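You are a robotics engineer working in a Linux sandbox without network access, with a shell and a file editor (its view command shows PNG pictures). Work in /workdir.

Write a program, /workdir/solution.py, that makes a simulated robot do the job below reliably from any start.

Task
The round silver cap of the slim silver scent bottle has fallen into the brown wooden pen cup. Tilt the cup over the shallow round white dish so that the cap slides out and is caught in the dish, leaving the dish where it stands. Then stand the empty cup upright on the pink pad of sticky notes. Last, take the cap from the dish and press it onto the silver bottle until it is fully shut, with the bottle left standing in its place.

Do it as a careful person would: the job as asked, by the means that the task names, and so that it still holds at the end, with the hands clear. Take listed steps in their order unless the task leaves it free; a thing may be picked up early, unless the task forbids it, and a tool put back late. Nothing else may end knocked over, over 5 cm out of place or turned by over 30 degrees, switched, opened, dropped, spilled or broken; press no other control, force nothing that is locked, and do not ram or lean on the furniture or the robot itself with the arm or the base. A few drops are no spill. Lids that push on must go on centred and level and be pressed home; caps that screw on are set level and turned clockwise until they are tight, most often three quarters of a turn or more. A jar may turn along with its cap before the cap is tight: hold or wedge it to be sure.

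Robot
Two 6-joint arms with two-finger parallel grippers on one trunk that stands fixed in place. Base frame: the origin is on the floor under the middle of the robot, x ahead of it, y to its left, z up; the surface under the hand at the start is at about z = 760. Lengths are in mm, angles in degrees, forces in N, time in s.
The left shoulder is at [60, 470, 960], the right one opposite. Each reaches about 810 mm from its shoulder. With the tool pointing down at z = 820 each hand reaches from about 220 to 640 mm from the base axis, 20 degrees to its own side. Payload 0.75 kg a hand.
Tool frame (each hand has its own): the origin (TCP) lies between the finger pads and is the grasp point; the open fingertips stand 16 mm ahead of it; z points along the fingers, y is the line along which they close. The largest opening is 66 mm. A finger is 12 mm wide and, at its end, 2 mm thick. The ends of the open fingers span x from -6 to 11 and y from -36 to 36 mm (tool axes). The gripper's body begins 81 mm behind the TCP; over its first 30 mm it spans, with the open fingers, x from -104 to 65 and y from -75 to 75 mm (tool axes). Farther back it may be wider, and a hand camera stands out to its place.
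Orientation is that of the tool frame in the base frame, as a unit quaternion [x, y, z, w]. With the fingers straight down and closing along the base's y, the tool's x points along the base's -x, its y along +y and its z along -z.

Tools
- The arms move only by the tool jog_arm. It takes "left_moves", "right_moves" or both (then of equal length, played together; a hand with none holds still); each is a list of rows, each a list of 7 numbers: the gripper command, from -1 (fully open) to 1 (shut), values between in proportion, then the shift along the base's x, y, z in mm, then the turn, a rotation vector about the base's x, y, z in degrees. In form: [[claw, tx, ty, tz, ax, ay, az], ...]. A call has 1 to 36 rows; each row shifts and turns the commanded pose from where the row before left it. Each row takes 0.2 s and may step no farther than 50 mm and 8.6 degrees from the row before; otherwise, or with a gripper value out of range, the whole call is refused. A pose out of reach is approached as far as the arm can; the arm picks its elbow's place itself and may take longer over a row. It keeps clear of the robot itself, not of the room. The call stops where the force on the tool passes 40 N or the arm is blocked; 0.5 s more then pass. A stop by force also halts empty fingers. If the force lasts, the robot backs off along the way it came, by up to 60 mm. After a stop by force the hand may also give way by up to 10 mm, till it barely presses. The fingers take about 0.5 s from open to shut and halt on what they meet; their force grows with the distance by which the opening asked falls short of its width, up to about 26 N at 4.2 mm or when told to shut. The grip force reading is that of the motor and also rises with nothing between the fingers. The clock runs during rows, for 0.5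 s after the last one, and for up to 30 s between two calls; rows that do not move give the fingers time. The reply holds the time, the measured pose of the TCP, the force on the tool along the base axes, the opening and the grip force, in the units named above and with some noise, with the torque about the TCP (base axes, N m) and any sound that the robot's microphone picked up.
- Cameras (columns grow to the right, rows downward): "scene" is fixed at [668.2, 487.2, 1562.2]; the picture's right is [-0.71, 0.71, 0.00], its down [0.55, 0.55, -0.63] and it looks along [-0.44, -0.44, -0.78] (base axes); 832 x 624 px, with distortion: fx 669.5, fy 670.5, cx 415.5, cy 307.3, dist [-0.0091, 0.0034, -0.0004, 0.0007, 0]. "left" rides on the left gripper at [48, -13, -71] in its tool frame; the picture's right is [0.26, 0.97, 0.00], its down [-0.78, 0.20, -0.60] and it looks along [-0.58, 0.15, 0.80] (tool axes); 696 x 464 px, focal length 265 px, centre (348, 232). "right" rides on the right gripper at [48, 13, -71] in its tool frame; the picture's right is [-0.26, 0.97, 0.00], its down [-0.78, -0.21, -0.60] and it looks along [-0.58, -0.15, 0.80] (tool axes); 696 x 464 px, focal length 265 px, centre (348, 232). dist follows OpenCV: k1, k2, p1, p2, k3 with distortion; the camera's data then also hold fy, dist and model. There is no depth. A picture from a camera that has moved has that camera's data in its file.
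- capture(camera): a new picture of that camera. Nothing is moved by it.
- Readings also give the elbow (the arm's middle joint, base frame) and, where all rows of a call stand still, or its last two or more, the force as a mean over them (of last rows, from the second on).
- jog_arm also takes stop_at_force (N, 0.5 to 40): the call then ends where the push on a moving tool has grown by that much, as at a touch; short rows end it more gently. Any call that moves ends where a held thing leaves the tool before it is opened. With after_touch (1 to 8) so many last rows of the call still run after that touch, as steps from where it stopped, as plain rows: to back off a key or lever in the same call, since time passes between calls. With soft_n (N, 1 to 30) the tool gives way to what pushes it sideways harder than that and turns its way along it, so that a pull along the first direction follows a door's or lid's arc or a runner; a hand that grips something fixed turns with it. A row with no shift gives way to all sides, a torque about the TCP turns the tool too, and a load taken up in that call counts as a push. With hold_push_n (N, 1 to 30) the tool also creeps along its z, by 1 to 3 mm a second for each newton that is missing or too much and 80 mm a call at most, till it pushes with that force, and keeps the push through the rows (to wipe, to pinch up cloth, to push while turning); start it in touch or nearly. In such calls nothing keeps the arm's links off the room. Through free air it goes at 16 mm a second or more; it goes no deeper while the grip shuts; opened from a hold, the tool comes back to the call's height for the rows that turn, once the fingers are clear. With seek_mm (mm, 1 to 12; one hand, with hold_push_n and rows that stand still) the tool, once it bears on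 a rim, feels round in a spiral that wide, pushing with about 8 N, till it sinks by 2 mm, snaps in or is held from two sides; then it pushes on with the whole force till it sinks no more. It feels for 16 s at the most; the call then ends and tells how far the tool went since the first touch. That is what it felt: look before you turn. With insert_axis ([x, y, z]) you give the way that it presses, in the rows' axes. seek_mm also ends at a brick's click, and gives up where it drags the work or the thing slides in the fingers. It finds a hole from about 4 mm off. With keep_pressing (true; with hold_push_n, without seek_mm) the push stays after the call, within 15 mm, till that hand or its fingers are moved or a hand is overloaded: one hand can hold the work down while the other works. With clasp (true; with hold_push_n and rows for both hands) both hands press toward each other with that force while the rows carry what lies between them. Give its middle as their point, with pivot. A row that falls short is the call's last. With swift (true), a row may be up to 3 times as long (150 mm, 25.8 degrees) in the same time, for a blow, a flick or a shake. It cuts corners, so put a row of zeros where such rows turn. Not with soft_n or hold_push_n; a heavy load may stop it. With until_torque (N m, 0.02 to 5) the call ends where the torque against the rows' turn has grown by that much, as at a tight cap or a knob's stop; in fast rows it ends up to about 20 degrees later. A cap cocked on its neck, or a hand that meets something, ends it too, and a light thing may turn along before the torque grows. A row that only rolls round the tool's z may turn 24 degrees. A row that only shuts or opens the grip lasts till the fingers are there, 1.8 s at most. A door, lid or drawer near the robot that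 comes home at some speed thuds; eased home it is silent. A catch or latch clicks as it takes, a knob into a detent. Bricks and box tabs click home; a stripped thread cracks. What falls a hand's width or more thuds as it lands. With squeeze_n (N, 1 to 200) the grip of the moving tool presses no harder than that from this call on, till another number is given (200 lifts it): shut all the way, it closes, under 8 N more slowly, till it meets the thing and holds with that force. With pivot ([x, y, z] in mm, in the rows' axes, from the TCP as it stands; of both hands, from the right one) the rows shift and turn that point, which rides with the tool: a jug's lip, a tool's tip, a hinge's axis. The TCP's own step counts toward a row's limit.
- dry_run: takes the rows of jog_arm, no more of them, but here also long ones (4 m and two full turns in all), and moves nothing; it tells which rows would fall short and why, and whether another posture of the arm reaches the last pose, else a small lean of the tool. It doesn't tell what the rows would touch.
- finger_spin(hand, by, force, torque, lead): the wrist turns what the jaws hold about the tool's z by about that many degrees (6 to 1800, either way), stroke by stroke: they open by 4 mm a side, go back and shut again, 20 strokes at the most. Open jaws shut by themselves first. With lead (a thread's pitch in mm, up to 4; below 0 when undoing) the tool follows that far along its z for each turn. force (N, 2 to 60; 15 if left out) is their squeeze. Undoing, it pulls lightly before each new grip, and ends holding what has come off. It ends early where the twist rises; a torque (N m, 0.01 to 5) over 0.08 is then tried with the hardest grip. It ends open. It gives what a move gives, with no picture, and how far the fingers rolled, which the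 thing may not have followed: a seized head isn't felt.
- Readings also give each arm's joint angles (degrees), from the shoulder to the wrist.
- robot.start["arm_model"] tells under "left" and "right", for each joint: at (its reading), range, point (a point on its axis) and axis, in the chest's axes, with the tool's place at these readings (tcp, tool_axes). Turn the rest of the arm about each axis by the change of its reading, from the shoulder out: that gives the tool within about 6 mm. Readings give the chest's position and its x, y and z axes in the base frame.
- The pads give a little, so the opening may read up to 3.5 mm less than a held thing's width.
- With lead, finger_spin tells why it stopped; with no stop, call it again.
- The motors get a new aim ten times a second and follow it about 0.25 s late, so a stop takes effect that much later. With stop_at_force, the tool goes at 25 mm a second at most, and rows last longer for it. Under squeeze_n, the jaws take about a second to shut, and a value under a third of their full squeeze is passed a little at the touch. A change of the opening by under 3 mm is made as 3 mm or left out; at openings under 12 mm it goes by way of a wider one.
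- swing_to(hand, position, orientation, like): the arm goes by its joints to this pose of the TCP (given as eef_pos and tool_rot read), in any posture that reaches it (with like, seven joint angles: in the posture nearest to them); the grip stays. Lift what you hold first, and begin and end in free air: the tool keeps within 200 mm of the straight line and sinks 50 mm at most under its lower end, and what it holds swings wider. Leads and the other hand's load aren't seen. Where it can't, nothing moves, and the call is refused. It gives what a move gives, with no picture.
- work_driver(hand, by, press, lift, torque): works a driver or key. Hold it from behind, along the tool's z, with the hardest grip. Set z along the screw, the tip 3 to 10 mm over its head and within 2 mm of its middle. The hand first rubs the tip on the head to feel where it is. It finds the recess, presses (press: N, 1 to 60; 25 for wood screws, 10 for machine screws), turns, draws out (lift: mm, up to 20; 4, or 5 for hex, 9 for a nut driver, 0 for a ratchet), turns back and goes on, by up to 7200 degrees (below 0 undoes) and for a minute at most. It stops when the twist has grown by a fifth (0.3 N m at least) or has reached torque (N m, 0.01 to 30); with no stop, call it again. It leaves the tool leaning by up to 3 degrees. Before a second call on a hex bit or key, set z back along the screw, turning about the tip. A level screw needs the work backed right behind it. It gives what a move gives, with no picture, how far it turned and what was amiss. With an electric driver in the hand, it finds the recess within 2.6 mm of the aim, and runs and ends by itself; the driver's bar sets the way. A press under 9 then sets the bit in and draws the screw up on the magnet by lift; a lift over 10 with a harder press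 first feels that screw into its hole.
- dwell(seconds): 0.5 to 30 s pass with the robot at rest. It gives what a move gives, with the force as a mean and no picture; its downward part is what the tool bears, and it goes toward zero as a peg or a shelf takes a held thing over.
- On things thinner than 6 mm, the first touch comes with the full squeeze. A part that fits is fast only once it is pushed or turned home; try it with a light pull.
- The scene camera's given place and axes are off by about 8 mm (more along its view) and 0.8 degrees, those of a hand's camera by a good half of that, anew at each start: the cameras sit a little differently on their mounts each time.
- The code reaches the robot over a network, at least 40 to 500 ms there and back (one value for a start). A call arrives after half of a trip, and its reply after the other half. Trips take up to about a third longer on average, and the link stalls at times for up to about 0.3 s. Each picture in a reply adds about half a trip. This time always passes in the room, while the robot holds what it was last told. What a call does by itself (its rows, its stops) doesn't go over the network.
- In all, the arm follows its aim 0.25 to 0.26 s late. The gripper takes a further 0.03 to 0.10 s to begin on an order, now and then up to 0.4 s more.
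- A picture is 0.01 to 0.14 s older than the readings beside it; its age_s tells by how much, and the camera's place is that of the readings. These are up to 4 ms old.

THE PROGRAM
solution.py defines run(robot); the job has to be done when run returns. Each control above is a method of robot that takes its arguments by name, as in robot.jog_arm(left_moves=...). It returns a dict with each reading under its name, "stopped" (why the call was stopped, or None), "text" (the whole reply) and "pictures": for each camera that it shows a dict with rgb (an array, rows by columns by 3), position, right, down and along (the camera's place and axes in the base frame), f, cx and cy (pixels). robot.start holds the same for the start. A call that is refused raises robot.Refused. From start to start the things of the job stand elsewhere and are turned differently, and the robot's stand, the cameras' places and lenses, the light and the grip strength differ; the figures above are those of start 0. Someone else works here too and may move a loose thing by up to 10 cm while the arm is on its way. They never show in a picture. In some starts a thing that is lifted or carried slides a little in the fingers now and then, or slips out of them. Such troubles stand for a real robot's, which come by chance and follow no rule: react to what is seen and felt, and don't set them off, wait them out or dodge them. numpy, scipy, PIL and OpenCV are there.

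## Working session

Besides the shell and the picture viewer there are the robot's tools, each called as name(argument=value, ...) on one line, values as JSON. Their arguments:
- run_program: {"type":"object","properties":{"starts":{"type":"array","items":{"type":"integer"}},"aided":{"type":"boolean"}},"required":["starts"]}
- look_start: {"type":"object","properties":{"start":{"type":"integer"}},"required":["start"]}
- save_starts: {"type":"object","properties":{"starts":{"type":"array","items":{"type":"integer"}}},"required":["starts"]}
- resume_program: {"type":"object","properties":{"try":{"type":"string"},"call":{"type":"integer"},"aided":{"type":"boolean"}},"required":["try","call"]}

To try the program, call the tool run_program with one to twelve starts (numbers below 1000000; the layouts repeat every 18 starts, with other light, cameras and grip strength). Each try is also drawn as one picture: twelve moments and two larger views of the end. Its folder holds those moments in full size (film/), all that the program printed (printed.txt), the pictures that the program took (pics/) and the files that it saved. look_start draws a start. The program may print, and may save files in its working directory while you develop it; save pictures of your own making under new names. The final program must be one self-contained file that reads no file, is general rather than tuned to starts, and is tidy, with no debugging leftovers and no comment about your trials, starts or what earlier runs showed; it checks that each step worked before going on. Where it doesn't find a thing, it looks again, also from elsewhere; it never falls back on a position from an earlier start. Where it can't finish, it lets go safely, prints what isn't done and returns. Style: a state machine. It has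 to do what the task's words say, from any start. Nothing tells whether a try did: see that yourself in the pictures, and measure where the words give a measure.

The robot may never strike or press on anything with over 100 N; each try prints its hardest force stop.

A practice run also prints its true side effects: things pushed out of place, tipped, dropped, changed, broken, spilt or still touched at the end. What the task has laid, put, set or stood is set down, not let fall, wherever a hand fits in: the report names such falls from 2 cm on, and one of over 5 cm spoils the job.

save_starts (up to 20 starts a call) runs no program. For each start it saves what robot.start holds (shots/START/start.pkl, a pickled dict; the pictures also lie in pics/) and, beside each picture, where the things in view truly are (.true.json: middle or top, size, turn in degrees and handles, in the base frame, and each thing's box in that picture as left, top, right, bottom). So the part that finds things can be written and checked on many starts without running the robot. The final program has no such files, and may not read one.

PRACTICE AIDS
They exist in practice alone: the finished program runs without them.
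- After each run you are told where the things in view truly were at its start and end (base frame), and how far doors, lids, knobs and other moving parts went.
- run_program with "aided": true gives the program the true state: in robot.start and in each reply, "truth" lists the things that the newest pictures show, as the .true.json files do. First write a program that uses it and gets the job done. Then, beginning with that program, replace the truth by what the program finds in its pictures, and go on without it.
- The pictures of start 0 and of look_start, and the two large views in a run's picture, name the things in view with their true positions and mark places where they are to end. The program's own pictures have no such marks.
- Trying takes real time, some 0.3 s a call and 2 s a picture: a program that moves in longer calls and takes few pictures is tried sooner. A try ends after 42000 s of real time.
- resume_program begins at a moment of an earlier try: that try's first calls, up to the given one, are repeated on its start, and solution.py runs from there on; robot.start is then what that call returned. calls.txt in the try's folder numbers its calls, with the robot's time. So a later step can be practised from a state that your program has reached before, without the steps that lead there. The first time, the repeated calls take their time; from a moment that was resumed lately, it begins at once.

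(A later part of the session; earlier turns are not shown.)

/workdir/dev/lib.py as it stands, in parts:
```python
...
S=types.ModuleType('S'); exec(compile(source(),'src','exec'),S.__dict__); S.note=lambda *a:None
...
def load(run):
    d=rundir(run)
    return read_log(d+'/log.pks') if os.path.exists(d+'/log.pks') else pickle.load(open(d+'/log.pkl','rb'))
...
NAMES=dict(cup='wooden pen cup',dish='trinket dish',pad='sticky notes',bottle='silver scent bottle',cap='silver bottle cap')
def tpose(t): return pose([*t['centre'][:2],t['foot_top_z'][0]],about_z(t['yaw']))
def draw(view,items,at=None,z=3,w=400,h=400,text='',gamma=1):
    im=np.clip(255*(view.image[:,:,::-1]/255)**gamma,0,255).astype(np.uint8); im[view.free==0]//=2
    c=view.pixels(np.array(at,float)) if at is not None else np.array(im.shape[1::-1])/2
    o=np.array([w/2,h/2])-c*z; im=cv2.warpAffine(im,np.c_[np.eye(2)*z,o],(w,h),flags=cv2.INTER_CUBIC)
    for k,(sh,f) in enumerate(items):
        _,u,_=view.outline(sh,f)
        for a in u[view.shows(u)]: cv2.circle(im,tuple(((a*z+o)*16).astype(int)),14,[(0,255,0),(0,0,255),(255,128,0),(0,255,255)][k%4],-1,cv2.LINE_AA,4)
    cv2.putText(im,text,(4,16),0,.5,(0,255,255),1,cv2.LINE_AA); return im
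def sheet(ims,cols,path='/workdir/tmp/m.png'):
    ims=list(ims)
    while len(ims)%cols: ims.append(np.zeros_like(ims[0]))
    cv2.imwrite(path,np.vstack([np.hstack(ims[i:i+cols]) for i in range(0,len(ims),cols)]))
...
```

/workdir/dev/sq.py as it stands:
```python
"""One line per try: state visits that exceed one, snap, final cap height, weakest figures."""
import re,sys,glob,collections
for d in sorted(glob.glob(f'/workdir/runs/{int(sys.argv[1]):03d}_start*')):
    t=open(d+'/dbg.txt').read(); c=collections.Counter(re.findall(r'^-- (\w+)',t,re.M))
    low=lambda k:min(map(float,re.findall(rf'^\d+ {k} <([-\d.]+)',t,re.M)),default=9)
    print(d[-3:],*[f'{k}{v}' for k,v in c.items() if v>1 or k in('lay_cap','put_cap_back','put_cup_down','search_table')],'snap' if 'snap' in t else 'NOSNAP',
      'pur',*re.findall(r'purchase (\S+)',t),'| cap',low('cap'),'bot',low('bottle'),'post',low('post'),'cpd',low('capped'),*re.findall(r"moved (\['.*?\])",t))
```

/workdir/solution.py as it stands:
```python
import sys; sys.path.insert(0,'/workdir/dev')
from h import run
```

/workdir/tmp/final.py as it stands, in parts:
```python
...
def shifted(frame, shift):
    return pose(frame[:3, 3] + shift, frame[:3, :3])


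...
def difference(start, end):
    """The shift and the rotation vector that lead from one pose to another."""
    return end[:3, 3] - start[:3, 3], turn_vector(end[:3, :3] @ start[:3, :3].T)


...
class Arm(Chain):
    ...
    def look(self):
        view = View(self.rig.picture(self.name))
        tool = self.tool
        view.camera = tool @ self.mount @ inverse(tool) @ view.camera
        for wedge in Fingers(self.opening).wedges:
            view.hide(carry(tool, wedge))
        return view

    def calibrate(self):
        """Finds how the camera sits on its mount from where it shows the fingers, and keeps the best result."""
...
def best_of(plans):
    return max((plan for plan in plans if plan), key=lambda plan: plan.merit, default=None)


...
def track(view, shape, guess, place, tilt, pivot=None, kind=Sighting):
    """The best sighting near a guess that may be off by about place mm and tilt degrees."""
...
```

run_program(starts=[601,655,694,622,640,610,691,689,606,669,693,523], aided=true)

```text
start 601: the program ran to its end; ended at 354 s after 177 calls; force stops 0; side effects: none; picture: runs/085_start601/film.png
truly, at the start (base frame, mm): wooden pen cup middle [330.0, 295.0, 812.0], turned 45.0 degrees; trinket dish middle [375.0, 143.0, 772.0], turned -117.0 degrees; sticky notes middle [361.0, 501.0, 765.0], turned 121.0 degrees; silver scent bottle middle [456.0, -53.0, 819.0], turned 171.0 degrees; spray bottle trigger middle [664.0, -474.0, 985.0], turned to -0.0 degrees (shut 0.0, open 20.0); silver bottle cap middle [330.0, 295.0, 787.0], turned 45.0 degrees; sponge middle [540.0, -510.0, 776.0]; lid middle [670.0, -360.0, 970.0], turned -90.0 degrees; spray bottle middle [670.0, -510.0, 895.0], turned -80.0 degrees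; water bottle middle [670.0, -360.0, 866.0], turned -90.0 degrees; teaspoon middle [490.0, -220.0, 767.0], turned -78.0 degrees; mobile phone middle [525.0, 575.0, 765.0], turned 76.0 degrees; desk fan vanes middle [825.0, -431.0, 1025.0], turned to 0.0 degrees (shut 0.0, open 180.0); mug middle [595.0, -180.0, 807.0], turned -80.0 degrees; coffee jar middle [705.0, -250.0, 841.0], turned 35.0 degrees; power bank middle [515.0, 675.0, 771.0], turned 108.0 degrees
truly, at the end (base frame, mm): wooden pen cup middle [362.0, 501.0, 822.0], turned -180.0 degrees; trinket dish middle [375.0, 143.0, 772.0], turned -116.0 degrees; sticky notes middle [361.0, 501.0, 765.0], turned 121.0 degrees; silver scent bottle middle [455.0, -53.0, 819.0], turned 171.0 degrees; sponge middle [540.0, -510.0, 776.0]; mobile phone middle [525.0, 575.0, 765.0], turned 76.0 degrees
truly, parts that move: spray bottle trigger turns from 0 (shut) to 20 (open) degrees: -0 at the start, -0 to -0 on the way, -0 at the end; desk fan vanes turns from 0 (shut) to 180 (open) degrees: 0 at the start, 0 to 0 on the way, 0 at the end; dial turns from 0 (shut) to 355 (open) degrees: 0 at the start, 0 to 0 on the way, 0 at the end; iron heat dial turns from 0 (shut) to 270 (open) degrees: 0 at the start, 0 to 0 on the way, 0 at the end; kettle switch turns from 0 (shut) to 14 (open) degrees: 0 at the start, 0 to 0 on the way, 0 at the end; kettle lid turns from 0 (shut) to 82 (open) degrees: -0 at the start, -0 to -0 on the way, -0 at the end
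+++

start 655: the program ran to its end; ended at 355 s after 182 calls; force stops 0; side effects: none; picture: runs/085_start655/film.png
truly, at the start (base frame, mm): wooden pen cup middle [330.0, 295.0, 812.0], turned 45.0 degrees; trinket dish middle [375.0, 143.0, 772.0], turned -117.0 degrees; sticky notes middle [361.0, 501.0, 765.0], turned 121.0 degrees; silver scent bottle middle [456.0, -53.0, 819.0], turned 171.0 degrees; spray bottle trigger middle [664.0, -474.0, 985.0], turned to -0.0 degrees (shut 0.0, open 20.0); sponge middle [540.0, -510.0, 776.0]; lid middle [670.0, -360.0, 970.0], turned -90.0 degrees; spray bottle middle [670.0, -510.0, 895.0], turned -80.0 degrees; water bottle middle [670.0, -360.0, 866.0], turned -90.0 degrees; teaspoon middle [490.0, -220.0, 767.0], turned -78.0 degrees; silver bottle cap middle [330.0, 295.0, 787.0], turned 45.0 degrees; lid middle [705.0, -250.0, 913.0], turned 35.0 degrees; mobile phone middle [525.0, 575.0, 765.0], turned 76.0 degrees; desk fan vanes middle [825.0, -431.0, 1025.0], turned to 0.0 degrees (shut 0.0, open 180.0); mug middle [595.0, -180.0, 807.0], turned -80.0 degrees; coffee jar middle [705.0, -250.0, 841.0], turned 35.0 degrees
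truly, at the end (base frame, mm): wooden pen cup middle [361.0, 502.0, 822.0], turned -178.0 degrees; trinket dish middle [375.0, 143.0, 772.0], turned -117.0 degrees; sticky notes middle [361.0, 501.0, 765.0], turned 121.0 degrees; silver scent bottle middle [448.0, -55.0, 819.0], turned -162.0 degrees; sponge middle [540.0, -510.0, 776.0]; mobile phone middle [525.0, 575.0, 765.0], turned 76.0 degrees
truly, parts that move: spray bottle trigger turns from 0 (shut) to 20 (open) degrees: -0 at the start, -0 to -0 on the way, -0 at the end; desk fan vanes turns from 0 (shut) to 180 (open) degrees: 0 at the start, 0 to 0 on the way, 0 at the end; dial turns from 0 (shut) to 355 (open) degrees: 0 at the start, 0 to 0 on the way, 0 at the end; kettle lid turns from 0 (shut) to 82 (open) degrees: -0 at the start, -0 to -0 on the way, -0 at the end; kettle switch turns from 0 (shut) to 14 (open) degrees: 0 at the start, 0 to 0 on the way, 0 at the end
+++

start 694: the program ran to its end; ended at 310 s after 155 calls; force stops 0; side effects: none; picture: runs/085_start694/film.png
truly, at the start (base frame, mm): wooden pen cup middle [403.0, 294.0, 812.0], turned 67.0 degrees; trinket dish middle [530.0, 246.0, 772.0], turned 164.0 degrees; sticky notes middle [445.0, 408.0, 765.0], turned -156.0 degrees; silver scent bottle middle [510.0, 53.0, 819.0], turned 51.0 degrees; sponge middle [640.0, -510.0, 776.0]; spray bottle trigger middle [764.0, -474.0, 985.0], turned to -0.0 degrees (shut 0.0, open 20.0); silver bottle cap middle [403.0, 294.0, 787.0], turned 67.0 degrees; lid middle [770.0, -360.0, 970.0], turned -90.0 degrees; teaspoon middle [590.0, -220.0, 767.0], turned -78.0 degrees; spray bottle middle [770.0, -510.0, 895.0], turned -80.0 degrees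; water bottle middle [770.0, -360.0, 866.0], turned -90.0 degrees; mobile phone middle [625.0, 575.0, 765.0], turned 76.0 degrees
truly, at the end (base frame, mm): wooden pen cup middle [442.0, 404.0, 822.0], turned 141.0 degrees; trinket dish middle [530.0, 246.0, 772.0], turned 164.0 degrees; sticky notes middle [445.0, 408.0, 765.0], turned -156.0 degrees; silver scent bottle middle [511.0, 53.0, 819.0], turned 51.0 degrees
truly, parts that move: spray bottle trigger turns from 0 (shut) to 20 (open) degrees: -0 at the start, -0 to -0 on the way, -0 at the end; dial turns from 0 (shut) to 355 (open) degrees: 0 at the start, 0 to 0 on the way, 0 at the end; kettle switch turns from 0 (shut) to 14 (open) degrees: 0 at the start, 0 to 0 on the way, 0 at the end
+++

start 622: the program ran to its end; ended at 327 s after 166 calls; force stops 0; side effects: none; picture: runs/085_start622/film.png
truly, at the start (base frame, mm): wooden pen cup middle [403.0, 294.0, 812.0], turned 67.0 degrees; trinket dish middle [530.0, 246.0, 772.0], turned 164.0 degrees; sticky notes middle [445.0, 408.0, 765.0], turned -156.0 degrees; silver scent bottle middle [510.0, 53.0, 819.0], turned 51.0 degrees; silver bottle cap middle [403.0, 294.0, 787.0], turned 67.0 degrees; sponge middle [640.0, -510.0, 776.0]; spray bottle trigger middle [764.0, -474.0, 985.0], turned to -0.0 degrees (shut 0.0, open 20.0); lid middle [770.0, -360.0, 970.0], turned -90.0 degrees; teaspoon middle [590.0, -220.0, 767.0], turned -78.0 degrees; spray bottle middle [770.0, -510.0, 895.0], turned -80.0 degrees; water bottle middle [770.0, -360.0, 866.0], turned -90.0 degrees
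truly, at the end (base frame, mm): wooden pen cup middle [441.0, 411.0, 822.0], turned -148.0 degrees; trinket dish middle [529.0, 246.0, 772.0], turned 164.0 degrees; sticky notes middle [445.0, 408.0, 765.0], turned -157.0 degrees; silver scent bottle middle [509.0, 51.0, 819.0], turned 51.0 degrees
truly, parts that move: spray bottle trigger turns from 0 (shut) to 20 (open) degrees: -0 at the start, -0 to -0 on the way, -0 at the end; dial turns from 0 (shut) to 355 (open) degrees: 0 at the start, 0 to 0 on the way, 0 at the end; iron heat dial turns from 0 (shut) to 270 (open) degrees: 0 at the start, 0 to 0 on the way, 0 at the end; kettle switch turns from 0 (shut) to 14 (open) degrees: 0 at the start, 0 to 0 on the way, 0 at the end
+++

start 640: the program ran to its end; ended at 450 s after 196 calls; force stops 0; side effects: none; picture: runs/085_start640/film.png
truly, at the start (base frame, mm): wooden pen cup middle [403.0, 294.0, 812.0], turned 67.0 degrees; trinket dish middle [530.0, 246.0, 772.0], turned 164.0 degrees; sticky notes middle [445.0, 408.0, 765.0], turned -156.0 degrees; silver scent bottle middle [510.0, 53.0, 819.0], turned 51.0 degrees; silver bottle cap middle [403.0, 294.0, 787.0], turned 67.0 degrees; sponge middle [640.0, -510.0, 776.0]; spray bottle trigger middle [764.0, -474.0, 985.0], turned to -0.0 degrees (shut 0.0, open 20.0); lid middle [770.0, -360.0, 970.0], turned -90.0 degrees; teaspoon middle [590.0, -220.0, 767.0], turned -78.0 degrees; spray bottle middle [770.0, -510.0, 895.0], turned -80.0 degrees; water bottle middle [770.0, -360.0, 866.0], turned -90.0 degrees
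truly, at the end (base frame, mm): wooden pen cup middle [442.0, 404.0, 822.0], turned 141.0 degrees; trinket dish middle [531.0, 245.0, 772.0], turned 164.0 degrees; sticky notes middle [445.0, 408.0, 765.0], turned -157.0 degrees; silver scent bottle middle [508.0, 54.0, 819.0], turned 55.0 degrees
truly, parts that move: spray bottle trigger turns from 0 (shut) to 20 (open) degrees: -0 at the start, -0 to -0 on the way, -0 at the end; dial turns from 0 (shut) to 355 (open) degrees: 0 at the start, 0 to 0 on the way, 0 at the end; kitchen scale tare button slides from 0 (shut) to 2 (open) mm: -0 at the start, -0 to -0 on the way, -0 at the end; kettle switch turns from 0 (shut) to 14 (open) degrees: 0 at the start, 0 to 0 on the way, 0 at the end
Setback in take_cup: the left arm cannot make a straight move. +++

start 610: the program ran to its end; ended at 696 s after 304 calls; force stops 0; side effects: none; picture: runs/085_start610/film.png
truly, at the start (base frame, mm): wooden pen cup middle [341.0, 176.0, 812.0], turned -26.0 degrees; trinket dish middle [355.0, 47.0, 772.0], turned -10.0 degrees; sticky notes middle [302.0, 380.0, 765.0], turned 169.0 degrees; silver scent bottle middle [420.0, -135.0, 819.0], turned 121.0 degrees; silver bottle cap middle [341.0, 176.0, 787.0], turned -26.0 degrees; mug middle [595.0, -280.0, 807.0], turned -80.0 degrees; mug middle [665.0, -180.0, 807.0], turned -125.0 degrees; mobile phone middle [525.0, 475.0, 765.0], turned 76.0 degrees; teaspoon middle [490.0, -320.0, 767.0], turned -78.0 degrees; creased handkerchief middle [668.0, 147.0, 777.0], its own corners [[526.0, 285.0, 778.0], [528.0, 26.0, 780.0], [793.0, 20.0, 777.0], [791.0, 279.0, 781.0]], 100% lying open
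truly, at the end (base frame, mm): wooden pen cup middle [303.0, 370.0, 822.0], turned -39.0 degrees; trinket dish middle [352.0, 46.0, 772.0], turned -10.0 degrees; sticky notes middle [302.0, 380.0, 765.0], turned 169.0 degrees; silver scent bottle middle [416.0, -132.0, 819.0], turned 126.0 degrees; silver bottle cap middle [416.0, -132.0, 886.0], turned -32.0 degrees; mobile phone middle [525.0, 475.0, 765.0], turned 76.0 degrees; teaspoon middle [490.0, -320.0, 767.0], turned -78.0 degrees
truly, parts that move: dial turns from 0 (shut) to 355 (open) degrees: 0 at the start, 0 to 0 on the way, 0 at the end; iron heat dial turns from 0 (shut) to 270 (open) degrees: 0 at the start, 0 to 0 on the way, 0 at the end; kettle switch turns from 0 (shut) to 14 (open) degrees: 0 at the start, 0 to 0 on the way, 0 at the end; kettle lid turns from 0 (shut) to 82 (open) degrees: -0 at the start, -0 to -0 on the way, -0 at the end
Setback in take_cup: the cup is not where it was. Setback in take_cup: the cup is not where it was. Setback in take_cup: the cup is not where it was. Setback in take_cup: the cup is not where it was. Setback in take_cup: the cup is not where it was. Setback in take_cup: the cup is not where it was. Setback in take_cup: the cup is not where it was. +++

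start 691: the program ran to its end; ended at 431 s after 229 calls; force stops 0; side effects: none; picture: runs/085_start691/film.png
truly, at the start (base frame, mm): wooden pen cup middle [330.0, 295.0, 812.0], turned 45.0 degrees; trinket dish middle [375.0, 143.0, 772.0], turned -117.0 degrees; sticky notes middle [361.0, 501.0, 765.0], turned 121.0 degrees; silver scent bottle middle [456.0, -53.0, 819.0], turned 171.0 degrees; silver bottle cap middle [330.0, 295.0, 787.0], turned 45.0 degrees; teaspoon middle [490.0, -220.0, 767.0], turned -78.0 degrees; mug middle [595.0, -180.0, 807.0], turned -80.0 degrees; mug middle [665.0, -80.0, 807.0], turned -125.0 degrees
truly, at the end (base frame, mm): wooden pen cup middle [363.0, 499.0, 822.0], turned -177.0 degrees; trinket dish middle [376.0, 142.0, 772.0], turned -117.0 degrees; sticky notes middle [361.0, 501.0, 765.0], turned 121.0 degrees; silver scent bottle middle [454.0, -54.0, 819.0], turned 171.0 degrees; sponge middle [540.0, -510.0, 776.0]
truly, parts that move: dial turns from 0 (shut) to 355 (open) degrees: 0 at the start, 0 to 0 on the way, 0 at the end; kettle switch turns from 0 (shut) to 14 (open) degrees: 0 at the start, 0 to 0 on the way, 0 at the end; kettle lid turns from 0 (shut) to 82 (open) degrees: -0 at the start, -0 to -0 on the way, -0 at the end
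+++

start 689: the program ran to its end; ended at 317 s after 177 calls; force stops 0; side effects: none; picture: runs/085_start689/film.png
truly, at the start (base frame, mm): wooden pen cup middle [479.0, 24.0, 812.0], turned -53.0 degrees; trinket dish middle [406.0, -117.0, 772.0], turned -71.0 degrees; sticky notes middle [458.0, 144.0, 765.0], turned -135.0 degrees; silver scent bottle middle [514.0, -184.0, 819.0], turned -45.0 degrees; mobile phone middle [625.0, 275.0, 765.0], turned 76.0 degrees
truly, at the end (base frame, mm): wooden pen cup middle [469.0, 144.0, 822.0], turned -38.0 degrees; trinket dish middle [406.0, -117.0, 772.0], turned -71.0 degrees; sticky notes middle [458.0, 144.0, 765.0], turned -135.0 degrees; silver scent bottle middle [514.0, -184.0, 819.0], turned -46.0 degrees
truly, parts that move: dial turns from 0 (shut) to 355 (open) degrees: 0 at the start, 0 to 0 on the way, 0 at the end; kettle lid turns from 0 (shut) to 82 (open) degrees: -0 at the start, -0 to -0 on the way, -0 at the end
+++

start 606: the program ran to its end; ended at 330 s after 154 calls; force stops 0; side effects: none; picture: runs/085_start606/film.png
truly, at the start (base frame, mm): wooden pen cup middle [433.0, 176.0, 812.0], turned 36.0 degrees; trinket dish middle [447.0, 10.0, 772.0], turned -36.0 degrees; sticky notes middle [460.0, 312.0, 765.0], turned -97.0 degrees; silver scent bottle middle [464.0, -138.0, 819.0], turned 40.0 degrees; silver bottle cap middle [433.0, 176.0, 787.0], turned 36.0 degrees
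truly, at the end (base frame, mm): wooden pen cup middle [463.0, 316.0, 822.0], turned 113.0 degrees; trinket dish middle [447.0, 10.0, 772.0], turned -36.0 degrees; sticky notes middle [460.0, 312.0, 765.0], turned -97.0 degrees; silver scent bottle middle [463.0, -135.0, 819.0], turned 37.0 degrees; teaspoon middle [540.0, -370.0, 767.0], turned -78.0 degrees
truly, parts that move: dial turns from 0 (shut) to 355 (open) degrees: 0 at the start, 0 to 0 on the way, 0 at the end; kettle switch turns from 0 (shut) to 14 (open) degrees: 0 at the start, 0 to 0 on the way, 0 at the end
+++

start 669: the program ran to its end; ended at 423 s after 221 calls; force stops 0; side effects: none; picture: runs/085_start669/film.png
truly, at the start (base frame, mm): wooden pen cup middle [423.0, 146.0, 812.0], turned -29.0 degrees; trinket dish middle [466.0, -8.0, 772.0], turned 115.0 degrees; sticky notes middle [443.0, 295.0, 765.0], turned -97.0 degrees; silver scent bottle middle [471.0, -178.0, 819.0], turned -50.0 degrees
truly, at the end (base frame, mm): wooden pen cup middle [444.0, 291.0, 822.0], turned -10.0 degrees; trinket dish middle [466.0, -8.0, 772.0], turned 115.0 degrees; sticky notes middle [443.0, 295.0, 765.0], turned -97.0 degrees; silver scent bottle middle [471.0, -178.0, 819.0], turned -50.0 degrees; silver bottle cap middle [471.0, -178.0, 886.0], turned 68.0 degrees
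truly, parts that move: dial turns from 0 (shut) to 355 (open) degrees: 0 at the start, 0 to 0 on the way, 0 at the end; kettle lid turns from 0 (shut) to 82 (open) degrees: -0 at the start, -0 to -0 on the way, -0 at the end; kettle switch turns from 0 (shut) to 14 (open) degrees: 0 at the start, 0 to 0 on the way, 0 at the end
+++

start 693: the program ran to its end; ended at 324 s after 173 calls; force stops 0; side effects: none; picture: runs/085_start693/film.png
truly, at the start (base frame, mm): wooden pen cup middle [355.0, 146.0, 812.0], turned -105.0 degrees; trinket dish middle [361.0, -25.0, 772.0], turned -16.0 degrees; sticky notes middle [424.0, 334.0, 765.0], turned -124.0 degrees; silver scent bottle middle [476.0, -137.0, 819.0], turned -52.0 degrees; silver bottle cap middle [355.0, 146.0, 787.0], turned -105.0 degrees; mobile phone middle [575.0, 425.0, 765.0], turned 76.0 degrees; creased handkerchief middle [718.0, 97.0, 777.0], its own corners [[576.0, 235.0, 778.0], [578.0, -24.0, 780.0], [843.0, -30.0, 777.0], [841.0, 229.0, 781.0]], 100% lying open; table ironing board middle [715.0, 100.0, 768.0], turned -90.0 degrees
truly, at the end (base frame, mm): wooden pen cup middle [423.0, 327.0, 822.0], turned -52.0 degrees; trinket dish middle [361.0, -25.0, 772.0], turned -17.0 degrees; sticky notes middle [424.0, 334.0, 765.0], turned -124.0 degrees; silver scent bottle middle [470.0, -143.0, 819.0], turned -51.0 degrees
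truly, parts that move: kitchen scale tare button slides from 0 (shut) to 2 (open) mm: -0 at the start, -0 to -0 on the way, -0 at the end; dial turns from 0 (shut) to 355 (open) degrees: 0 at the start, 0 to 0 on the way, 0 at the end; iron heat dial turns from 0 (shut) to 270 (open) degrees: 0 at the start, 0 to 0 on the way, 0 at the end; kettle switch turns from 0 (shut) to 14 (open) degrees: 0 at the start, 0 to 0 on the way, 0 at the end; kettle lid turns from 0 (shut) to 82 (open) degrees: -0 at the start, -0 to -0 on the way, -0 at the end
+++

start 523: the program ran to its end; ended at 392 s after 160 calls; force stops 0; side effects: none; picture: runs/085_start523/film.png
truly, at the start (base frame, mm): wooden pen cup middle [376.0, 305.0, 812.0], turned 68.0 degrees; trinket dish middle [344.0, 154.0, 772.0], turned 90.0 degrees; sticky notes middle [368.0, 562.0, 765.0], turned 72.0 degrees; silver scent bottle middle [363.0, -66.0, 819.0], turned -52.0 degrees; spray bottle trigger middle [664.0, -474.0, 985.0], turned to -0.0 degrees (shut 0.0, open 20.0); sponge middle [540.0, -510.0, 776.0]; lid middle [670.0, -360.0, 970.0], turned -90.0 degrees; silver bottle cap middle [376.0, 305.0, 787.0], turned 68.0 degrees; spray bottle middle [670.0, -510.0, 895.0], turned -80.0 degrees; water bottle middle [670.0, -360.0, 866.0], turned -90.0 degrees; teaspoon middle [490.0, -220.0, 767.0], turned -78.0 degrees; lid middle [705.0, -250.0, 913.0], turned 35.0 degrees; mobile phone middle [525.0, 575.0, 765.0], turned 76.0 degrees; mug middle [595.0, -180.0, 807.0], turned -80.0 degrees; desk fan vanes middle [825.0, -431.0, 1025.0], turned to 0.0 degrees (shut 0.0, open 180.0); coffee jar middle [705.0, -250.0, 841.0], turned 35.0 degrees
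truly, at the end (base frame, mm): wooden pen cup middle [366.0, 568.0, 822.0], turned -94.0 degrees; trinket dish middle [344.0, 154.0, 772.0], turned 91.0 degrees; sticky notes middle [368.0, 562.0, 765.0], turned 72.0 degrees; silver scent bottle middle [362.0, -61.0, 819.0], turned -49.0 degrees; sponge middle [540.0, -510.0, 776.0]; mobile phone middle [525.0, 575.0, 765.0], turned 76.0 degrees
truly, parts that move: spray bottle trigger turns from 0 (shut) to 20 (open) degrees: -0 at the start, -0 to -0 on the way, -0 at the end; desk fan vanes turns from 0 (shut) to 180 (open) degrees: 0 at the start, 0 to 0 on the way, 0 at the end; dial turns from 0 (shut) to 355 (open) degrees: 0 at the start, 0 to 0 on the way, 0 at the end; iron heat dial turns from 0 (shut) to 270 (open) degrees: 0 at the start, 0 to 0 on the way, 0 at the end; kettle switch turns from 0 (shut) to 14 (open) degrees: 0 at the start, 0 to 0 on the way, 0 at the end; kettle lid turns from 0 (shut) to 82 (open) degrees: -0 at the start, -0 to -0 on the way, -0 at the end
+++
```

```bash
cd /workdir; cp tmp/final.py solution.py; cd dev; python3 sq.py 85; head -70 ../runs/085_start610/dbg.txt; head -30 ../runs/085_start640/dbg.txt
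```

```text
523 snap pur 7.88 | cap 0.7 bot 0.82 post 0.6 cpd 0.84
601 reach_pad2 snap pur 6.08 | cap 0.61 bot 0.62 post 0.58 cpd 0.8
606 snap pur 7.64 | cap 0.61 bot 0.73 post 0.51 cpd 0.84
610 survey8 reach_cup9 take_cup9 recover7 reach_pad2 put_cup_down1 snap pur 6.75 | cap 0.62 bot 0.51 post 0.64 cpd 0.84
622 snap pur 7.13 | cap 0.6 bot 0.53 post 0.51 cpd 0.71
640 survey2 reach_cup2 take_cup2 find_cap2 reach_cap2 take_cap2 reach_bottle3 lay_cap1 snap pur 7.27 6.92 | cap 0.62 bot 0.47 post 0.65 cpd 0.73
655 reach_dish2 reach_pad2 snap pur 6.94 | cap 0.55 bot 0.68 post 0.51 cpd 0.77
669 find_cap2 reach_cap2 take_cap2 reach_bottle2 lay_cap1 hook_cap2 snap pur 7.15 3.96 | cap 0.37 bot 0.56 post 0.67 cpd 0.79
689 snap pur 6.23 | cap 0.48 bot 0.57 post 0.57 cpd 0.8
691 reach_pad2 find_cap2 reach_cap2 take_cap2 reach_bottle3 lay_cap1 snap pur 6.77 6.89 | cap 0.47 bot 0.55 post 0.49 cpd 0.85
693 snap pur 7.53 | cap 0.63 bot 0.6 post 0.63 cpd 0.79
694 snap pur 7.64 | cap 0.68 bot 0.58 post 0.46 cpd 0.75
-- begin 0 0.0
2 mount 1.16 [-0.5  1.9  4.6] | 
4 mount 1.36 [ 5.4  4.8 -4.9] | 
-- survey 5 10.8
8 moved [] | cup [341.0, 176.0, 812.0] t0 dish [355.0, 47.0, 772.0] t0 pad [302.0, 380.0, 765.0] t0 bottle [420.0, -135.0, 819.0] t0 cap [341.0, 176.0, 787.0] t0
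8 find cup <1.17/1.00 [308.8 163.7 772.3] h45 t1> | 
8 find dish <0.96/1.00 [318.4  36.1 765.8] h-14 t2> | 
8 find pad <1.02/1.00 [260.8 374.  766.4] h-28 t2> | 
8 find bottle <0.85/1.00 [ 385.9 -148.3  762.1] h-17 t0> | 
-- reach_cup 8 10.8
8 plan left [ 31.  25. 137. -67. -46.  20.] spare 8 pitch 35  | 
13 moved [] | cup [341.0, 176.0, 812.0] t0 dish [355.0, 47.0, 772.0] t0 pad [302.0, 380.0, 765.0] t0 bottle [420.0, -135.0, 819.0] t0 cap [341.0, 176.0, 787.0] t0
-- take_cup 13 32.9
14 cup <0.44/1.00 [330.7 179.5 771.9] h-157 t5> [21.9 15.8 11.9] [ 2.2 -4.4 -6.9] | cup [341.0, 176.0, 812.0] t0
Setback in take_cup: the cup is not where it was.
-- recover 14 32.9
-- survey 19 50.1
20 moved [] | cup [341.0, 176.0, 812.0] t0 dish [355.0, 47.0, 772.0] t0 pad [302.0, 380.0, 765.0] t0 bottle [420.0, -135.0, 819.0] t0 cap [341.0, 176.0, 787.0] t0
20 find cup <1.17/1.00 [308.8 163.7 772.2] h48 t1> | 
-- reach_cup 20 50.1
20 plan left [ 31.  25. 137. -68. -46.  20.] spare 8 pitch 35  | 
25 moved [] | cup [341.0, 176.0, 812.0] t0 dish [355.0, 47.0, 772.0] t0 pad [302.0, 380.0, 765.0] t0 bottle [420.0, -135.0, 819.0] t0 cap [341.0, 176.0, 787.0] t0
-- take_cup 25 68.3
26 cup <0.40/1.00 [333.  175.8 763.4] h-147 t5> [24.2 12.   3.4] [ 3.  -4.1 -6.3] | cup [341.0, 176.0, 812.0] t0
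Setback in take_cup: the cup is not where it was.
-- recover 26 68.3
-- survey 31 85.6
32 moved [] | cup [341.0, 176.0, 812.0] t0 dish [355.0, 47.0, 772.0] t0 pad [302.0, 380.0, 765.0] t0 bottle [420.0, -135.0, 819.0] t0 cap [341.0, 176.0, 787.0] t0
32 find cup <1.17/1.00 [308.9 163.6 772.3] h50 t1> | 
-- reach_cup 32 85.6
32 plan left [ 31.  25. 137. -68. -46.  20.] spare 8 pitch 35  | 
37 moved [] | cup [341.0, 176.0, 812.0] t0 dish [355.0, 47.0, 772.0] t0 pad [302.0, 380.0, 765.0] t0 bottle [420.0, -135.0, 819.0] t0 cap [341.0, 176.0, 787.0] t0
-- take_cup 37 103.5
38 cup <0.44/1.00 [335.8 170.6 765.4] h-153 t5> [27.   7.   5.4] [ 2.6 -4.4 -6.6] | cup [341.0, 176.0, 812.0] t0
Setback in take_cup: the cup is not where it was.
-- recover 38 103.5
-- survey 43 119.9
44 moved [] | cup [341.0, 176.0, 812.0] t0 dish [355.0, 47.0, 772.0] t0 pad [302.0, 380.0, 765.0] t0 bottle [420.0, -135.0, 819.0] t0 cap [341.0, 176.0, 787.0] t0
46 plan right [69. 25. 75.  0. 70.  0.] spare 107 pitch 80  | 
48 find cup <1.25/1.00 [350.8 171.2 756.5] h132 t3> | 
48 anchor dish <1.13/0.89 [364.1  41.5 761.7] h135 t2> [318.4  36.1 760. ] | 
-- reach_cup 48 129.7
48 plan left [ 31.  25. 138. -65. -46.  19.] spare 8 pitch 35  | 
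54 moved [] | cup [341.0, 176.0, 812.0] t0 dish [355.0, 47.0, 772.0] t0 pad [302.0, 380.0, 765.0] t0 bottle [420.0, -135.0, 819.0] t0 cap [341.0, 176.0, 787.0] t0
-- take_cup 54 158.1
55 cup <0.41/0.97 [339.8 168.  775.2] h-158 t5> [34.2  2.2 15.2] [ 2.1 -4.4 -5.4] | cup [341.0, 176.0, 812.0] t0
Setback in take_cup: the cup is not where it was.
-- recover 55 158.1
-- survey 60 174.8
61 moved [] | cup [341.0, 176.0, 812.0] t0 dish [355.0, 47.0, 772.0] t0 pad [302.0, 380.0, 765.0] t0 bottle [420.0, -135.0, 819.0] t0 cap [341.0, 176.0, 787.0] t0
61 find cup <1.17/1.00 [308.7 163.7 772.1] h49 t1> | 
-- reach_cup 61 174.8
61 plan left [ 31.  25. 137. -68. -46.  20.] spare 8 pitch 35  | 
66 moved [] | cup [341.0, 176.0, 812.0] t0 dish [355.0, 47.0, 772.0] t0 pad [302.0, 380.0, 765.0] t0 bottle [420.0, -135.0, 819.0] t0 cap [341.0, 176.0, 787.0] t0
-- take_cup 66 192.7
67 cup <0.45/1.00 [336.  170.2 764.4] h-139 t5> [27.3  6.5  4.4] [ 3.7 -3.7 -6.7] | cup [341.0, 176.0, 812.0] t0
Setback in take_cup: the cup is not where it was.
-- recover 67 192.7
-- survey 72 209.6
73 moved [] | cup [341.0, 176.0, 812.0] t0 dish [355.0, 47.0, 772.0] t0 pad [302.0, 380.0, 765.0] t0 bottle [420.0, -135.0, 819.0] t0 cap [341.0, 176.0, 787.0] t0
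73 find cup <1.17/1.00 [308.7 163.7 772.2] h46 t1> | 
-- reach_cup 73 209.6
73 plan left [ 31.  25. 137. -68. -46.  20.] spare 8 pitch 35  | 
78 moved [] | cup [341.0, 176.0, 812.0] t0 dish [355.0, 47.0, 772.0] t0 pad [302.0, 380.0, 765.0] t0 bottle [420.0, -135.0, 819.0] t0 cap [341.0, 176.0, 787.0] t0
-- take_cup 78 227.8
79 cup <0.41/1.00 [334.7 171.  766.4] h-146 t5> [26.   7.3  6.4] [ 3.1 -3.9 -7.4] | cup [341.0, 176.0, 812.0] t0
Setback in take_cup: the cup is not where it was.
-- recover 79 227.8
-- survey 84 245.1
85 moved [] | cup [341.0, 176.0, 812.0] t0 dish [355.0, 47.0, 772.0] t0 pad [302.0, 380.0, 765.0] t0 bottle [420.0, -135.0, 819.0] t0 cap [341.0, 176.0, 787.0] t0
-- begin 0 0.0
2 mount 1.22 [  1.2  -3.5 -10.9] | 
4 mount 1.40 [-3.7 -1.8  2.6] | 
-- survey 5 9.1
8 moved [] | cup [403.0, 294.0, 812.0] t0 dish [530.0, 246.0, 772.0] t0 pad [445.0, 408.0, 765.0] t0 bottle [510.0, 53.0, 819.0] t0 cap [403.0, 294.0, 787.0] t0
8 find cup <1.10/1.00 [425.3 330.8 757.6] h-116 t1> | 
8 find dish <0.81/1.00 [548.3 282.4 757.6] h-58 t0> | 
8 find pad <0.79/1.00 [465.4 442.  758. ] h-82 t1> | 
8 find bottle <0.63/1.00 [530.1  96.7 758.6] h-170 t1> | 
-- reach_cup 8 9.1
8 plan left [   0.   25.  137.  110.   47. -159.] spare 8 pitch 35  | 
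11 moved [] | cup [403.0, 294.0, 812.0] t0 dish [530.0, 246.0, 772.0] t0 pad [445.0, 408.0, 765.0] t0 bottle [510.0, 53.0, 819.0] t0 cap [403.0, 294.0, 787.0] t0
-- take_cup 11 23.4
12 cup <1.19/0.74 [394.7 304.5 748. ] h-47 t2> [-30.6 -26.2 -12. ] [1.7 1.4 6.2] | cup [403.0, 294.0, 812.0] t0
Setback in take_cup: the left arm cannot make a straight move.
-- recover 12 23.4
-- survey 15 37.7
16 moved [] | cup [403.0, 294.0, 812.0] t0 dish [530.0, 246.0, 772.0] t0 pad [445.0, 408.0, 765.0] t0 bottle [510.0, 53.0, 819.0] t0 cap [403.0, 294.0, 787.0] t0
-- reach_cup 16 37.7
16 plan left [   3.   38.  106.   51.   75. -146.] spare 8 pitch 35  | 
20 moved [] | cup [403.0, 294.0, 812.0] t0 dish [530.0, 246.0, 772.0] t0 pad [445.0, 408.0, 765.0] t0 bottle [510.0, 53.0, 819.0] t0 cap [403.0, 294.0, 787.0] t0
-- take_cup 20 50.3
21 cup <1.22/1.00 [405.5 295.4 750.6] h-133 t1> [10.8 -9.1 -9.4] [ 0.9 -0.9  5.7] | cup [403.0, 294.0, 812.0] t0
24 cup <1.16/1.00 [403.5 296.  753. ] h-128 t1> [-2.   0.6  2.4] [-0.   0.2 -0.6] | cup [403.0, 294.0, 812.0] t0
26 cup <1.20/0.95 [402.3 296.5 754. ] h-123 t1> [-1.2  0.5  1. ] [0.1 0.  0.6] | cup [403.0, 294.0, 812.0] t0
28 cup <1.01/0.81 [401.2 296.7 754.4] h-155 t2> [-1.1  0.1  0.5] [-0.4 -0.7  0.9] | cup [403.0, 294.0, 812.0] t0
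32 load <1.21/0.73 [400.3 298.2 773.1] h-150 t2> [ 0.4 -0.5 -1. ] [ 0.4 -0.2  0.1] 56.70 | cup [402.0, 295.0, 831.0] t0
-- reach_dish 32 68.2
32 plan left [ 14.  40. 114. 139.  80.   6.] spare 4 pitch -10  | 
34 load <1.02/0.72 [468.1 139.8 853.8] h61 t49> [ 0.4  1.6 -0.2] [-0.6  0.4 -0.5] 56.70 | cup [495.0, 167.0, 896.0] t50
```

```bash
cd /workdir/dev; sed -n 70,130p ../runs/085_start610/dbg.txt; cat spy.py; ls ../runs/085_start610 ../runs/085_start610/pics | head -30
```

```text
85 moved [] | cup [341.0, 176.0, 812.0] t0 dish [355.0, 47.0, 772.0] t0 pad [302.0, 380.0, 765.0] t0 bottle [420.0, -135.0, 819.0] t0 cap [341.0, 176.0, 787.0] t0
87 plan right [69. 25. 75.  0. 70.  0.] spare 107 pitch 80  | 
89 find cup <1.27/1.00 [351.  171.5 756.9] h134 t3> | 
89 anchor dish <1.11/0.89 [364.2  41.8 761.8] h139 t2> [318.4  36.1 760. ] | 
-- reach_cup 89 255.3
89 plan left [ 31.  25. 137. -67. -47.  20.] spare 8 pitch 35  | 
95 moved [] | cup [341.0, 176.0, 812.0] t0 dish [355.0, 47.0, 772.0] t0 pad [302.0, 380.0, 765.0] t0 bottle [420.0, -135.0, 819.0] t0 cap [341.0, 176.0, 787.0] t0
-- take_cup 95 285.1
96 cup <0.44/0.96 [347.2 151.6 760.3] h-133 t5> [ 41.9 -14.1   0.3] [ 3.7 -3.2 -4.9] | cup [341.0, 176.0, 812.0] t0
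Setback in take_cup: the cup is not where it was.
-- recover 96 285.1
-- survey 101 303.0
102 moved [] | cup [341.0, 176.0, 812.0] t0 dish [355.0, 47.0, 772.0] t0 pad [302.0, 380.0, 765.0] t0 bottle [420.0, -135.0, 819.0] t0 cap [341.0, 176.0, 787.0] t0
102 find cup <1.17/1.00 [308.9 163.7 772.3] h48 t1> | 
-- reach_cup 102 303.0
102 plan right [  61.   56.   66. -106.  -28.   87.] spare 4 pitch 35  | 
107 moved [] | cup [341.0, 176.0, 812.0] t0 dish [355.0, 47.0, 772.0] t0 pad [302.0, 380.0, 765.0] t0 bottle [420.0, -135.0, 819.0] t0 cap [341.0, 176.0, 787.0] t0
-- take_cup 107 317.6
108 cup <1.08/1.00 [329.3 173.9 752.4] h107 t1> [20.4 10.2 -7.6] [-1.  -0.3  1.9] | cup [341.0, 176.0, 812.0] t0
111 cup <1.00/1.00 [332.7 174.7 752.7] h140 t1> [3.4 0.8 0.3] [ 0.6 -0.1  1.5] | cup [341.0, 176.0, 812.0] t0
115 cup <1.07/1.00 [334.3 174.8 753.2] h123 t1> [1.5 0.1 0.4] [-0.6 -0.2 -2. ] | cup [341.0, 176.0, 812.0] t0
117 cup <1.08/0.89 [335.7 174.9 753.9] h123 t2> [1.4 0.  0.7] [-0.5 -0.4 -1.3] | cup [341.0, 176.0, 812.0] t0
121 load <1.02/0.72 [335.4 173.7 763.8] h117 t2> [ 1.8  0.8 -0.5] [-0.2 -0.2  0.3] 56.80 | cup [340.0, 175.0, 822.0] t1
-- reach_dish 121 336.4
121 plan right [  74.   51.   85. -121.   77.  -26.] spare 4 pitch -10  | 
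125 load <1.10/0.71 [433.7 -39.4 869.8] h135 t51> [ 0.2 -0.9 -0.1] [ 0.6 -0.4 -0.1] 56.80 | cup [410.0, -19.0, 900.0] t49
126 moved [] | cup [410.0, -19.0, 900.0] t49 dish [354.0, 46.0, 772.0] t0 pad [302.0, 380.0, 765.0] t0 bottle [420.0, -135.0, 819.0] t0 cap [341.0, 176.0, 787.0] t0
-- pour 126 345.4
127 tilt 70 | cup [414.0, -21.0, 874.0] t68 cap [341.0, 176.0, 787.0] t0 dish [354.0, 46.0, 772.0] t0
129 tilt 90 | cup [416.0, -7.0, 847.0] t89 cap [341.0, 176.0, 787.0] t0 dish [354.0, 46.0, 772.0] t0
130 tilt 100 | cup [416.0, 2.0, 845.0] t99 cap [341.0, 176.0, 787.0] t0 dish [354.0, 46.0, 772.0] t0
131 tilt 110 | cup [416.0, 15.0, 844.0] t108 cap [341.0, 176.0, 787.0] t0 dish [354.0, 46.0, 772.0] t0
132 tilt 120 | cup [411.0, 39.0, 853.0] t118 cap [341.0, 176.0, 787.0] t0 dish [354.0, 46.0, 772.0] t0
133 tilt 130 | cup [404.0, 41.0, 874.0] t129 cap [341.0, 176.0, 787.0] t0 dish [354.0, 46.0, 772.0] t0
134 tilt 138 | cup [397.0, 39.0, 889.0] t137 cap [341.0, 176.0, 787.0] t0 dish [354.0, 46.0, 772.0] t0
   [call 135 jog_arm None ['heard: thud'] ]
135 tilt 146 | cup [389.0, 36.0, 903.0] t145 cap [341.0, 176.0, 787.0] t0 dish [354.0, 46.0, 772.0] t0
136 tilt 153 | cup [383.0, 37.0, 912.0] t152 cap [341.0, 176.0, 787.0] t0 dish [354.0, 46.0, 772.0] t0
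138 load <1.16/0.72 [430.1 -43.  889.2] h130 t50> [-0.1  0.8  0.6] [0.  0.2 0.4] 56.80 | cup [408.0, -20.0, 920.0] t48
-- check_dish 138 391.2
140 moved [] | cup [215.0, -463.0, 1072.0] t37 dish [354.0, 46.0, 772.0] t0 pad [302.0, 380.0, 765.0] t0 bottle [420.0, -135.0, 819.0] t0 cap [341.0, 176.0, 787.0] t0
140 glitter 0.89 | cap [341.0, 176.0, 787.0] t0 dish [354.0, 46.0, 772.0] t0
-- reach_pad 140 400.2
-- put_cup_down 140 400.2
140 plan right [ 61.  55.  67.  74.  16. -85.] spare 1 pitch 35 heading=81 lean=0 | 
143 load <1.03/0.72 [408.2 102.8 771.7] h49 t2> [ 0.4 -0.1 -0.1] [ 0.2  0.  -0. ] 56.80 | cup [416.0, 103.0, 829.0] t3
144 moved [] | cup [416.0, 103.0, 829.0] t3 dish [354.0, 46.0, 772.0] t0 pad [302.0, 380.0, 765.0] t0 bottle [420.0, -135.0, 819.0] t0 cap [341.0, 51.0, 781.0] t91
145 load <1.02/0.72 [408.3 102.8 771.6] h48 t2> [ 0.1 -0.   0.1] [-0. -0. -0.] 56.80 | cup [416.0, 103.0, 829.0] t3
148 load <1.12/0.72 [339.6 160.2 782.4] h42 t1> [-0.6  0.3 -0.1] [-1.   0.2 -0.2] 56.80 | cup [346.0, 160.0, 839.0] t2
151 load <1.08/0.71 [340.3 159.9 770. ] h-163 t1> [ 0.2 -0.3 -0. ] [0.  0.  0.1] 56.80 | cup [346.0, 159.0, 827.0] t1
   [call 152 jog_arm stopped in row 3 (right hand): the force on the tool changed by as much as was asked; the commanded pose now lies on the row's line, as far along as the tool got [] ]
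   [call 153 jog_arm stopped in row 3 (right hand): the force on the tool changed by as much as was asked; the commanded pose now lies on the row's line, as far along as the tool got [] ]
154 down [1.6 2.3 4.5] [-0.8, -1.5, 4.5] | cup [348.0, 160.0, 822.0] t2 pad [302.0, 380.0, 765.0] t0 cap [341.0, 51.0, 781.0] t91
157 cup <1.00/1.00 [340.7 162.6 754.5] h119 t1> | cup [351.0, 163.0, 812.0] t0
-- reach_cup 157 436.7
157 plan left [ 27.  30. 125. -91. -51.  31.] spare 8 pitch 35  | 
164 moved [] | cup [351.0, 163.0, 812.0] t0 dish [352.0, 46.0, 772.0] t0 pad [302.0, 380.0, 765.0] t0 bottle [420.0, -135.0, 819.0] t0 cap [340.0, 50.0, 781.0] t91
-- take_cup 164 458.6
165 cup <1.30/0.74 [370.5 166.5 769.8] h68 t3> [43.2  9.5  9.8] [-2.8  1.3  5.3] | cup [351.0, 163.0, 812.0] t0
167 cup <1.14/1.00 [369.6 163.8 770.3] h66 t4> [-0.9 -2.7  0.6] [-0.6  0.3 -1.4] | cup [351.0, 163.0, 812.0] t0
172 cup <1.11/1.00 [366.8 160.7 769.6] h61 t3> [-2.8 -3.1 -0.8] [0.6 0.5 5.8] | cup [352.0, 159.0, 812.0] t0
"""Wraps the robot so that every call and picture is logged (development only)."""
import pickle,numpy as np,cv2,os
class Spy:
    def __init__(s,robot):
        s._r=robot; s.start=robot.start; s.Refused=robot.Refused; s.truth={}; s.tag=''; s.last=robot.start; s.n=0; s.calls=0; s.f=open('log.pks','wb'); s.g=open('moves.pks','wb'); s.note(robot.start)
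        if 'left_eef_pos' in s.start:
            for c,p in s.start.get('pictures',{}).items(): s.dump(c,p,s.start)
    def note(s,r):
        for t in r.get('truth') or []: s.truth[t['name']]=t
    def dump(s,c,p,r):
        q=dict(p); q['rgb']=cv2.imencode('.png',np.asarray(p['rgb']),[cv2.IMWRITE_PNG_COMPRESSION,1])[1]
        pickle.dump(dict(tag=s.tag,cam=c,pic=q,truth=r.get('truth'),call=s.calls,read={k:v for k,v in s.last.items() if k not in('pictures','truth','text')}),s.f); s.f.flush(); s.n+=1
    def __getattr__(s,name):
        def f(**kw):
            try: r=getattr(s._r,name)(**kw)
            except s.Refused as e:
                print('   [REFUSED',name,e,np.round(kw.get('like',0),1),']'); raise
            s.note(r); s.calls+=1
            if name=='capture': s.dump(kw['camera'],r['pictures'][kw['camera']],r)
            elif 'left_eef_pos' in r:
                s.last=r; pickle.dump(dict(call=s.calls,tag=s.tag,name=name,kw=kw,read={k:v for k,v in r.items() if k not in('pictures','truth','text')}),s.g); s.g.flush()
            snd=[l for l in r['text'].split('\n') if any(w in l.lower() for w in('sound','heard','click','thud','microph'))]
            if snd or r.get('stopped'): print('   [call',s.calls,name,r.get('stopped'),snd,']')
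            return r
        return f
def read_log(path):
    out=[]
    with open(path,'rb') as f:
        while True:
            try: l=pickle.load(f)
            except Exception: break
            l['pic']['rgb']=cv2.imdecode(l['pic']['rgb'],1); out.append(l)
    return out
../runs/085_start610:
calls.txt
dbg.txt
film
film.png
log.pks
moves.pks
pics
printed.txt
solution.py

../runs/085_start610/pics:
000_left.json
000_left.png
000_right.json
000_right.png
000_scene.json
000_scene.png
001_scene.json
001_scene.png
002_left.json
002_left.png
004_right.json
004_right.png
007_scene.json
007_scene.png
008_left.json
008_left.png
009_right.json
009_right.png
```

```bash
cd /workdir/dev; cat > p12.py <<'E'
from lib import *
L=load('85_610')
def arm_at(l,name):
    class Rb:
        start=dict(l['read']); Refused=Exception
        @staticmethod
        def capture(camera): return dict(pictures={camera:l['pic']},text='')
    return S.Rig(Rb).arms[name=='right']
if __name__=='__main__':
    l0=[l for l in L if l['cam']=='left'][1]; a=arm_at(l0,'left'); a.calibrate(); M=a.mount; print(a.mount_fit,difference(np.eye(4),M))
    ims=[]
    for l in L:
        if l['cam']=='left' and l['call'] in(14,26,165):
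            a=arm_at(l,'left'); a.mount=M; v=a.look()
            t=[t for t in l['truth'] if t['name']==NAMES['cup']][0]; T=tpose(t)
            g=shifted(T,[308.8-341,163.7-176,0])
            s=track(v,CUP,g,19,2.5); s2=best_of(track(v,CUP,shifted(T,[dx,0,0]),19,2.5) for dx in(0,25))
            print(l['call'],s.fit,s.frame[:3,3],s2.fit,s2.frame[:3,3],difference(T,s2.frame))
            ims.append(draw(v,[(CUP,s.frame),(CUP,s2.frame),(CUP,g)],z=1,w=696,h=464))
    sheet(ims,2)
E
python3 p12.py
```

```text
1.1582980861278644 (array([-0.49,  1.87,  4.63]), array([-0.49, -0.42,  0.12]))
14 0.41592913215192356 [336.2  168.91 757.52] 1.3259758033608298 [360.9  185.87 766.54] (array([19.9 ,  9.87,  6.54]), array([-2.19,  0.9 ,  5.75]))
26 0.46897542511681395 [334.99 171.32 765.14] 1.3249606642396408 [360.72 186.01 766.84] (array([19.72, 10.01,  6.84]), array([-2.16,  0.94,  5.76]))
165 0.41469521378235497 [344.91 119.98 770.7 ] 1.2986237840405506 [370.47 166.59 769.77] (array([19.47,  3.59,  9.77]), array([-2.7 ,  1.26,  5.54]))
```

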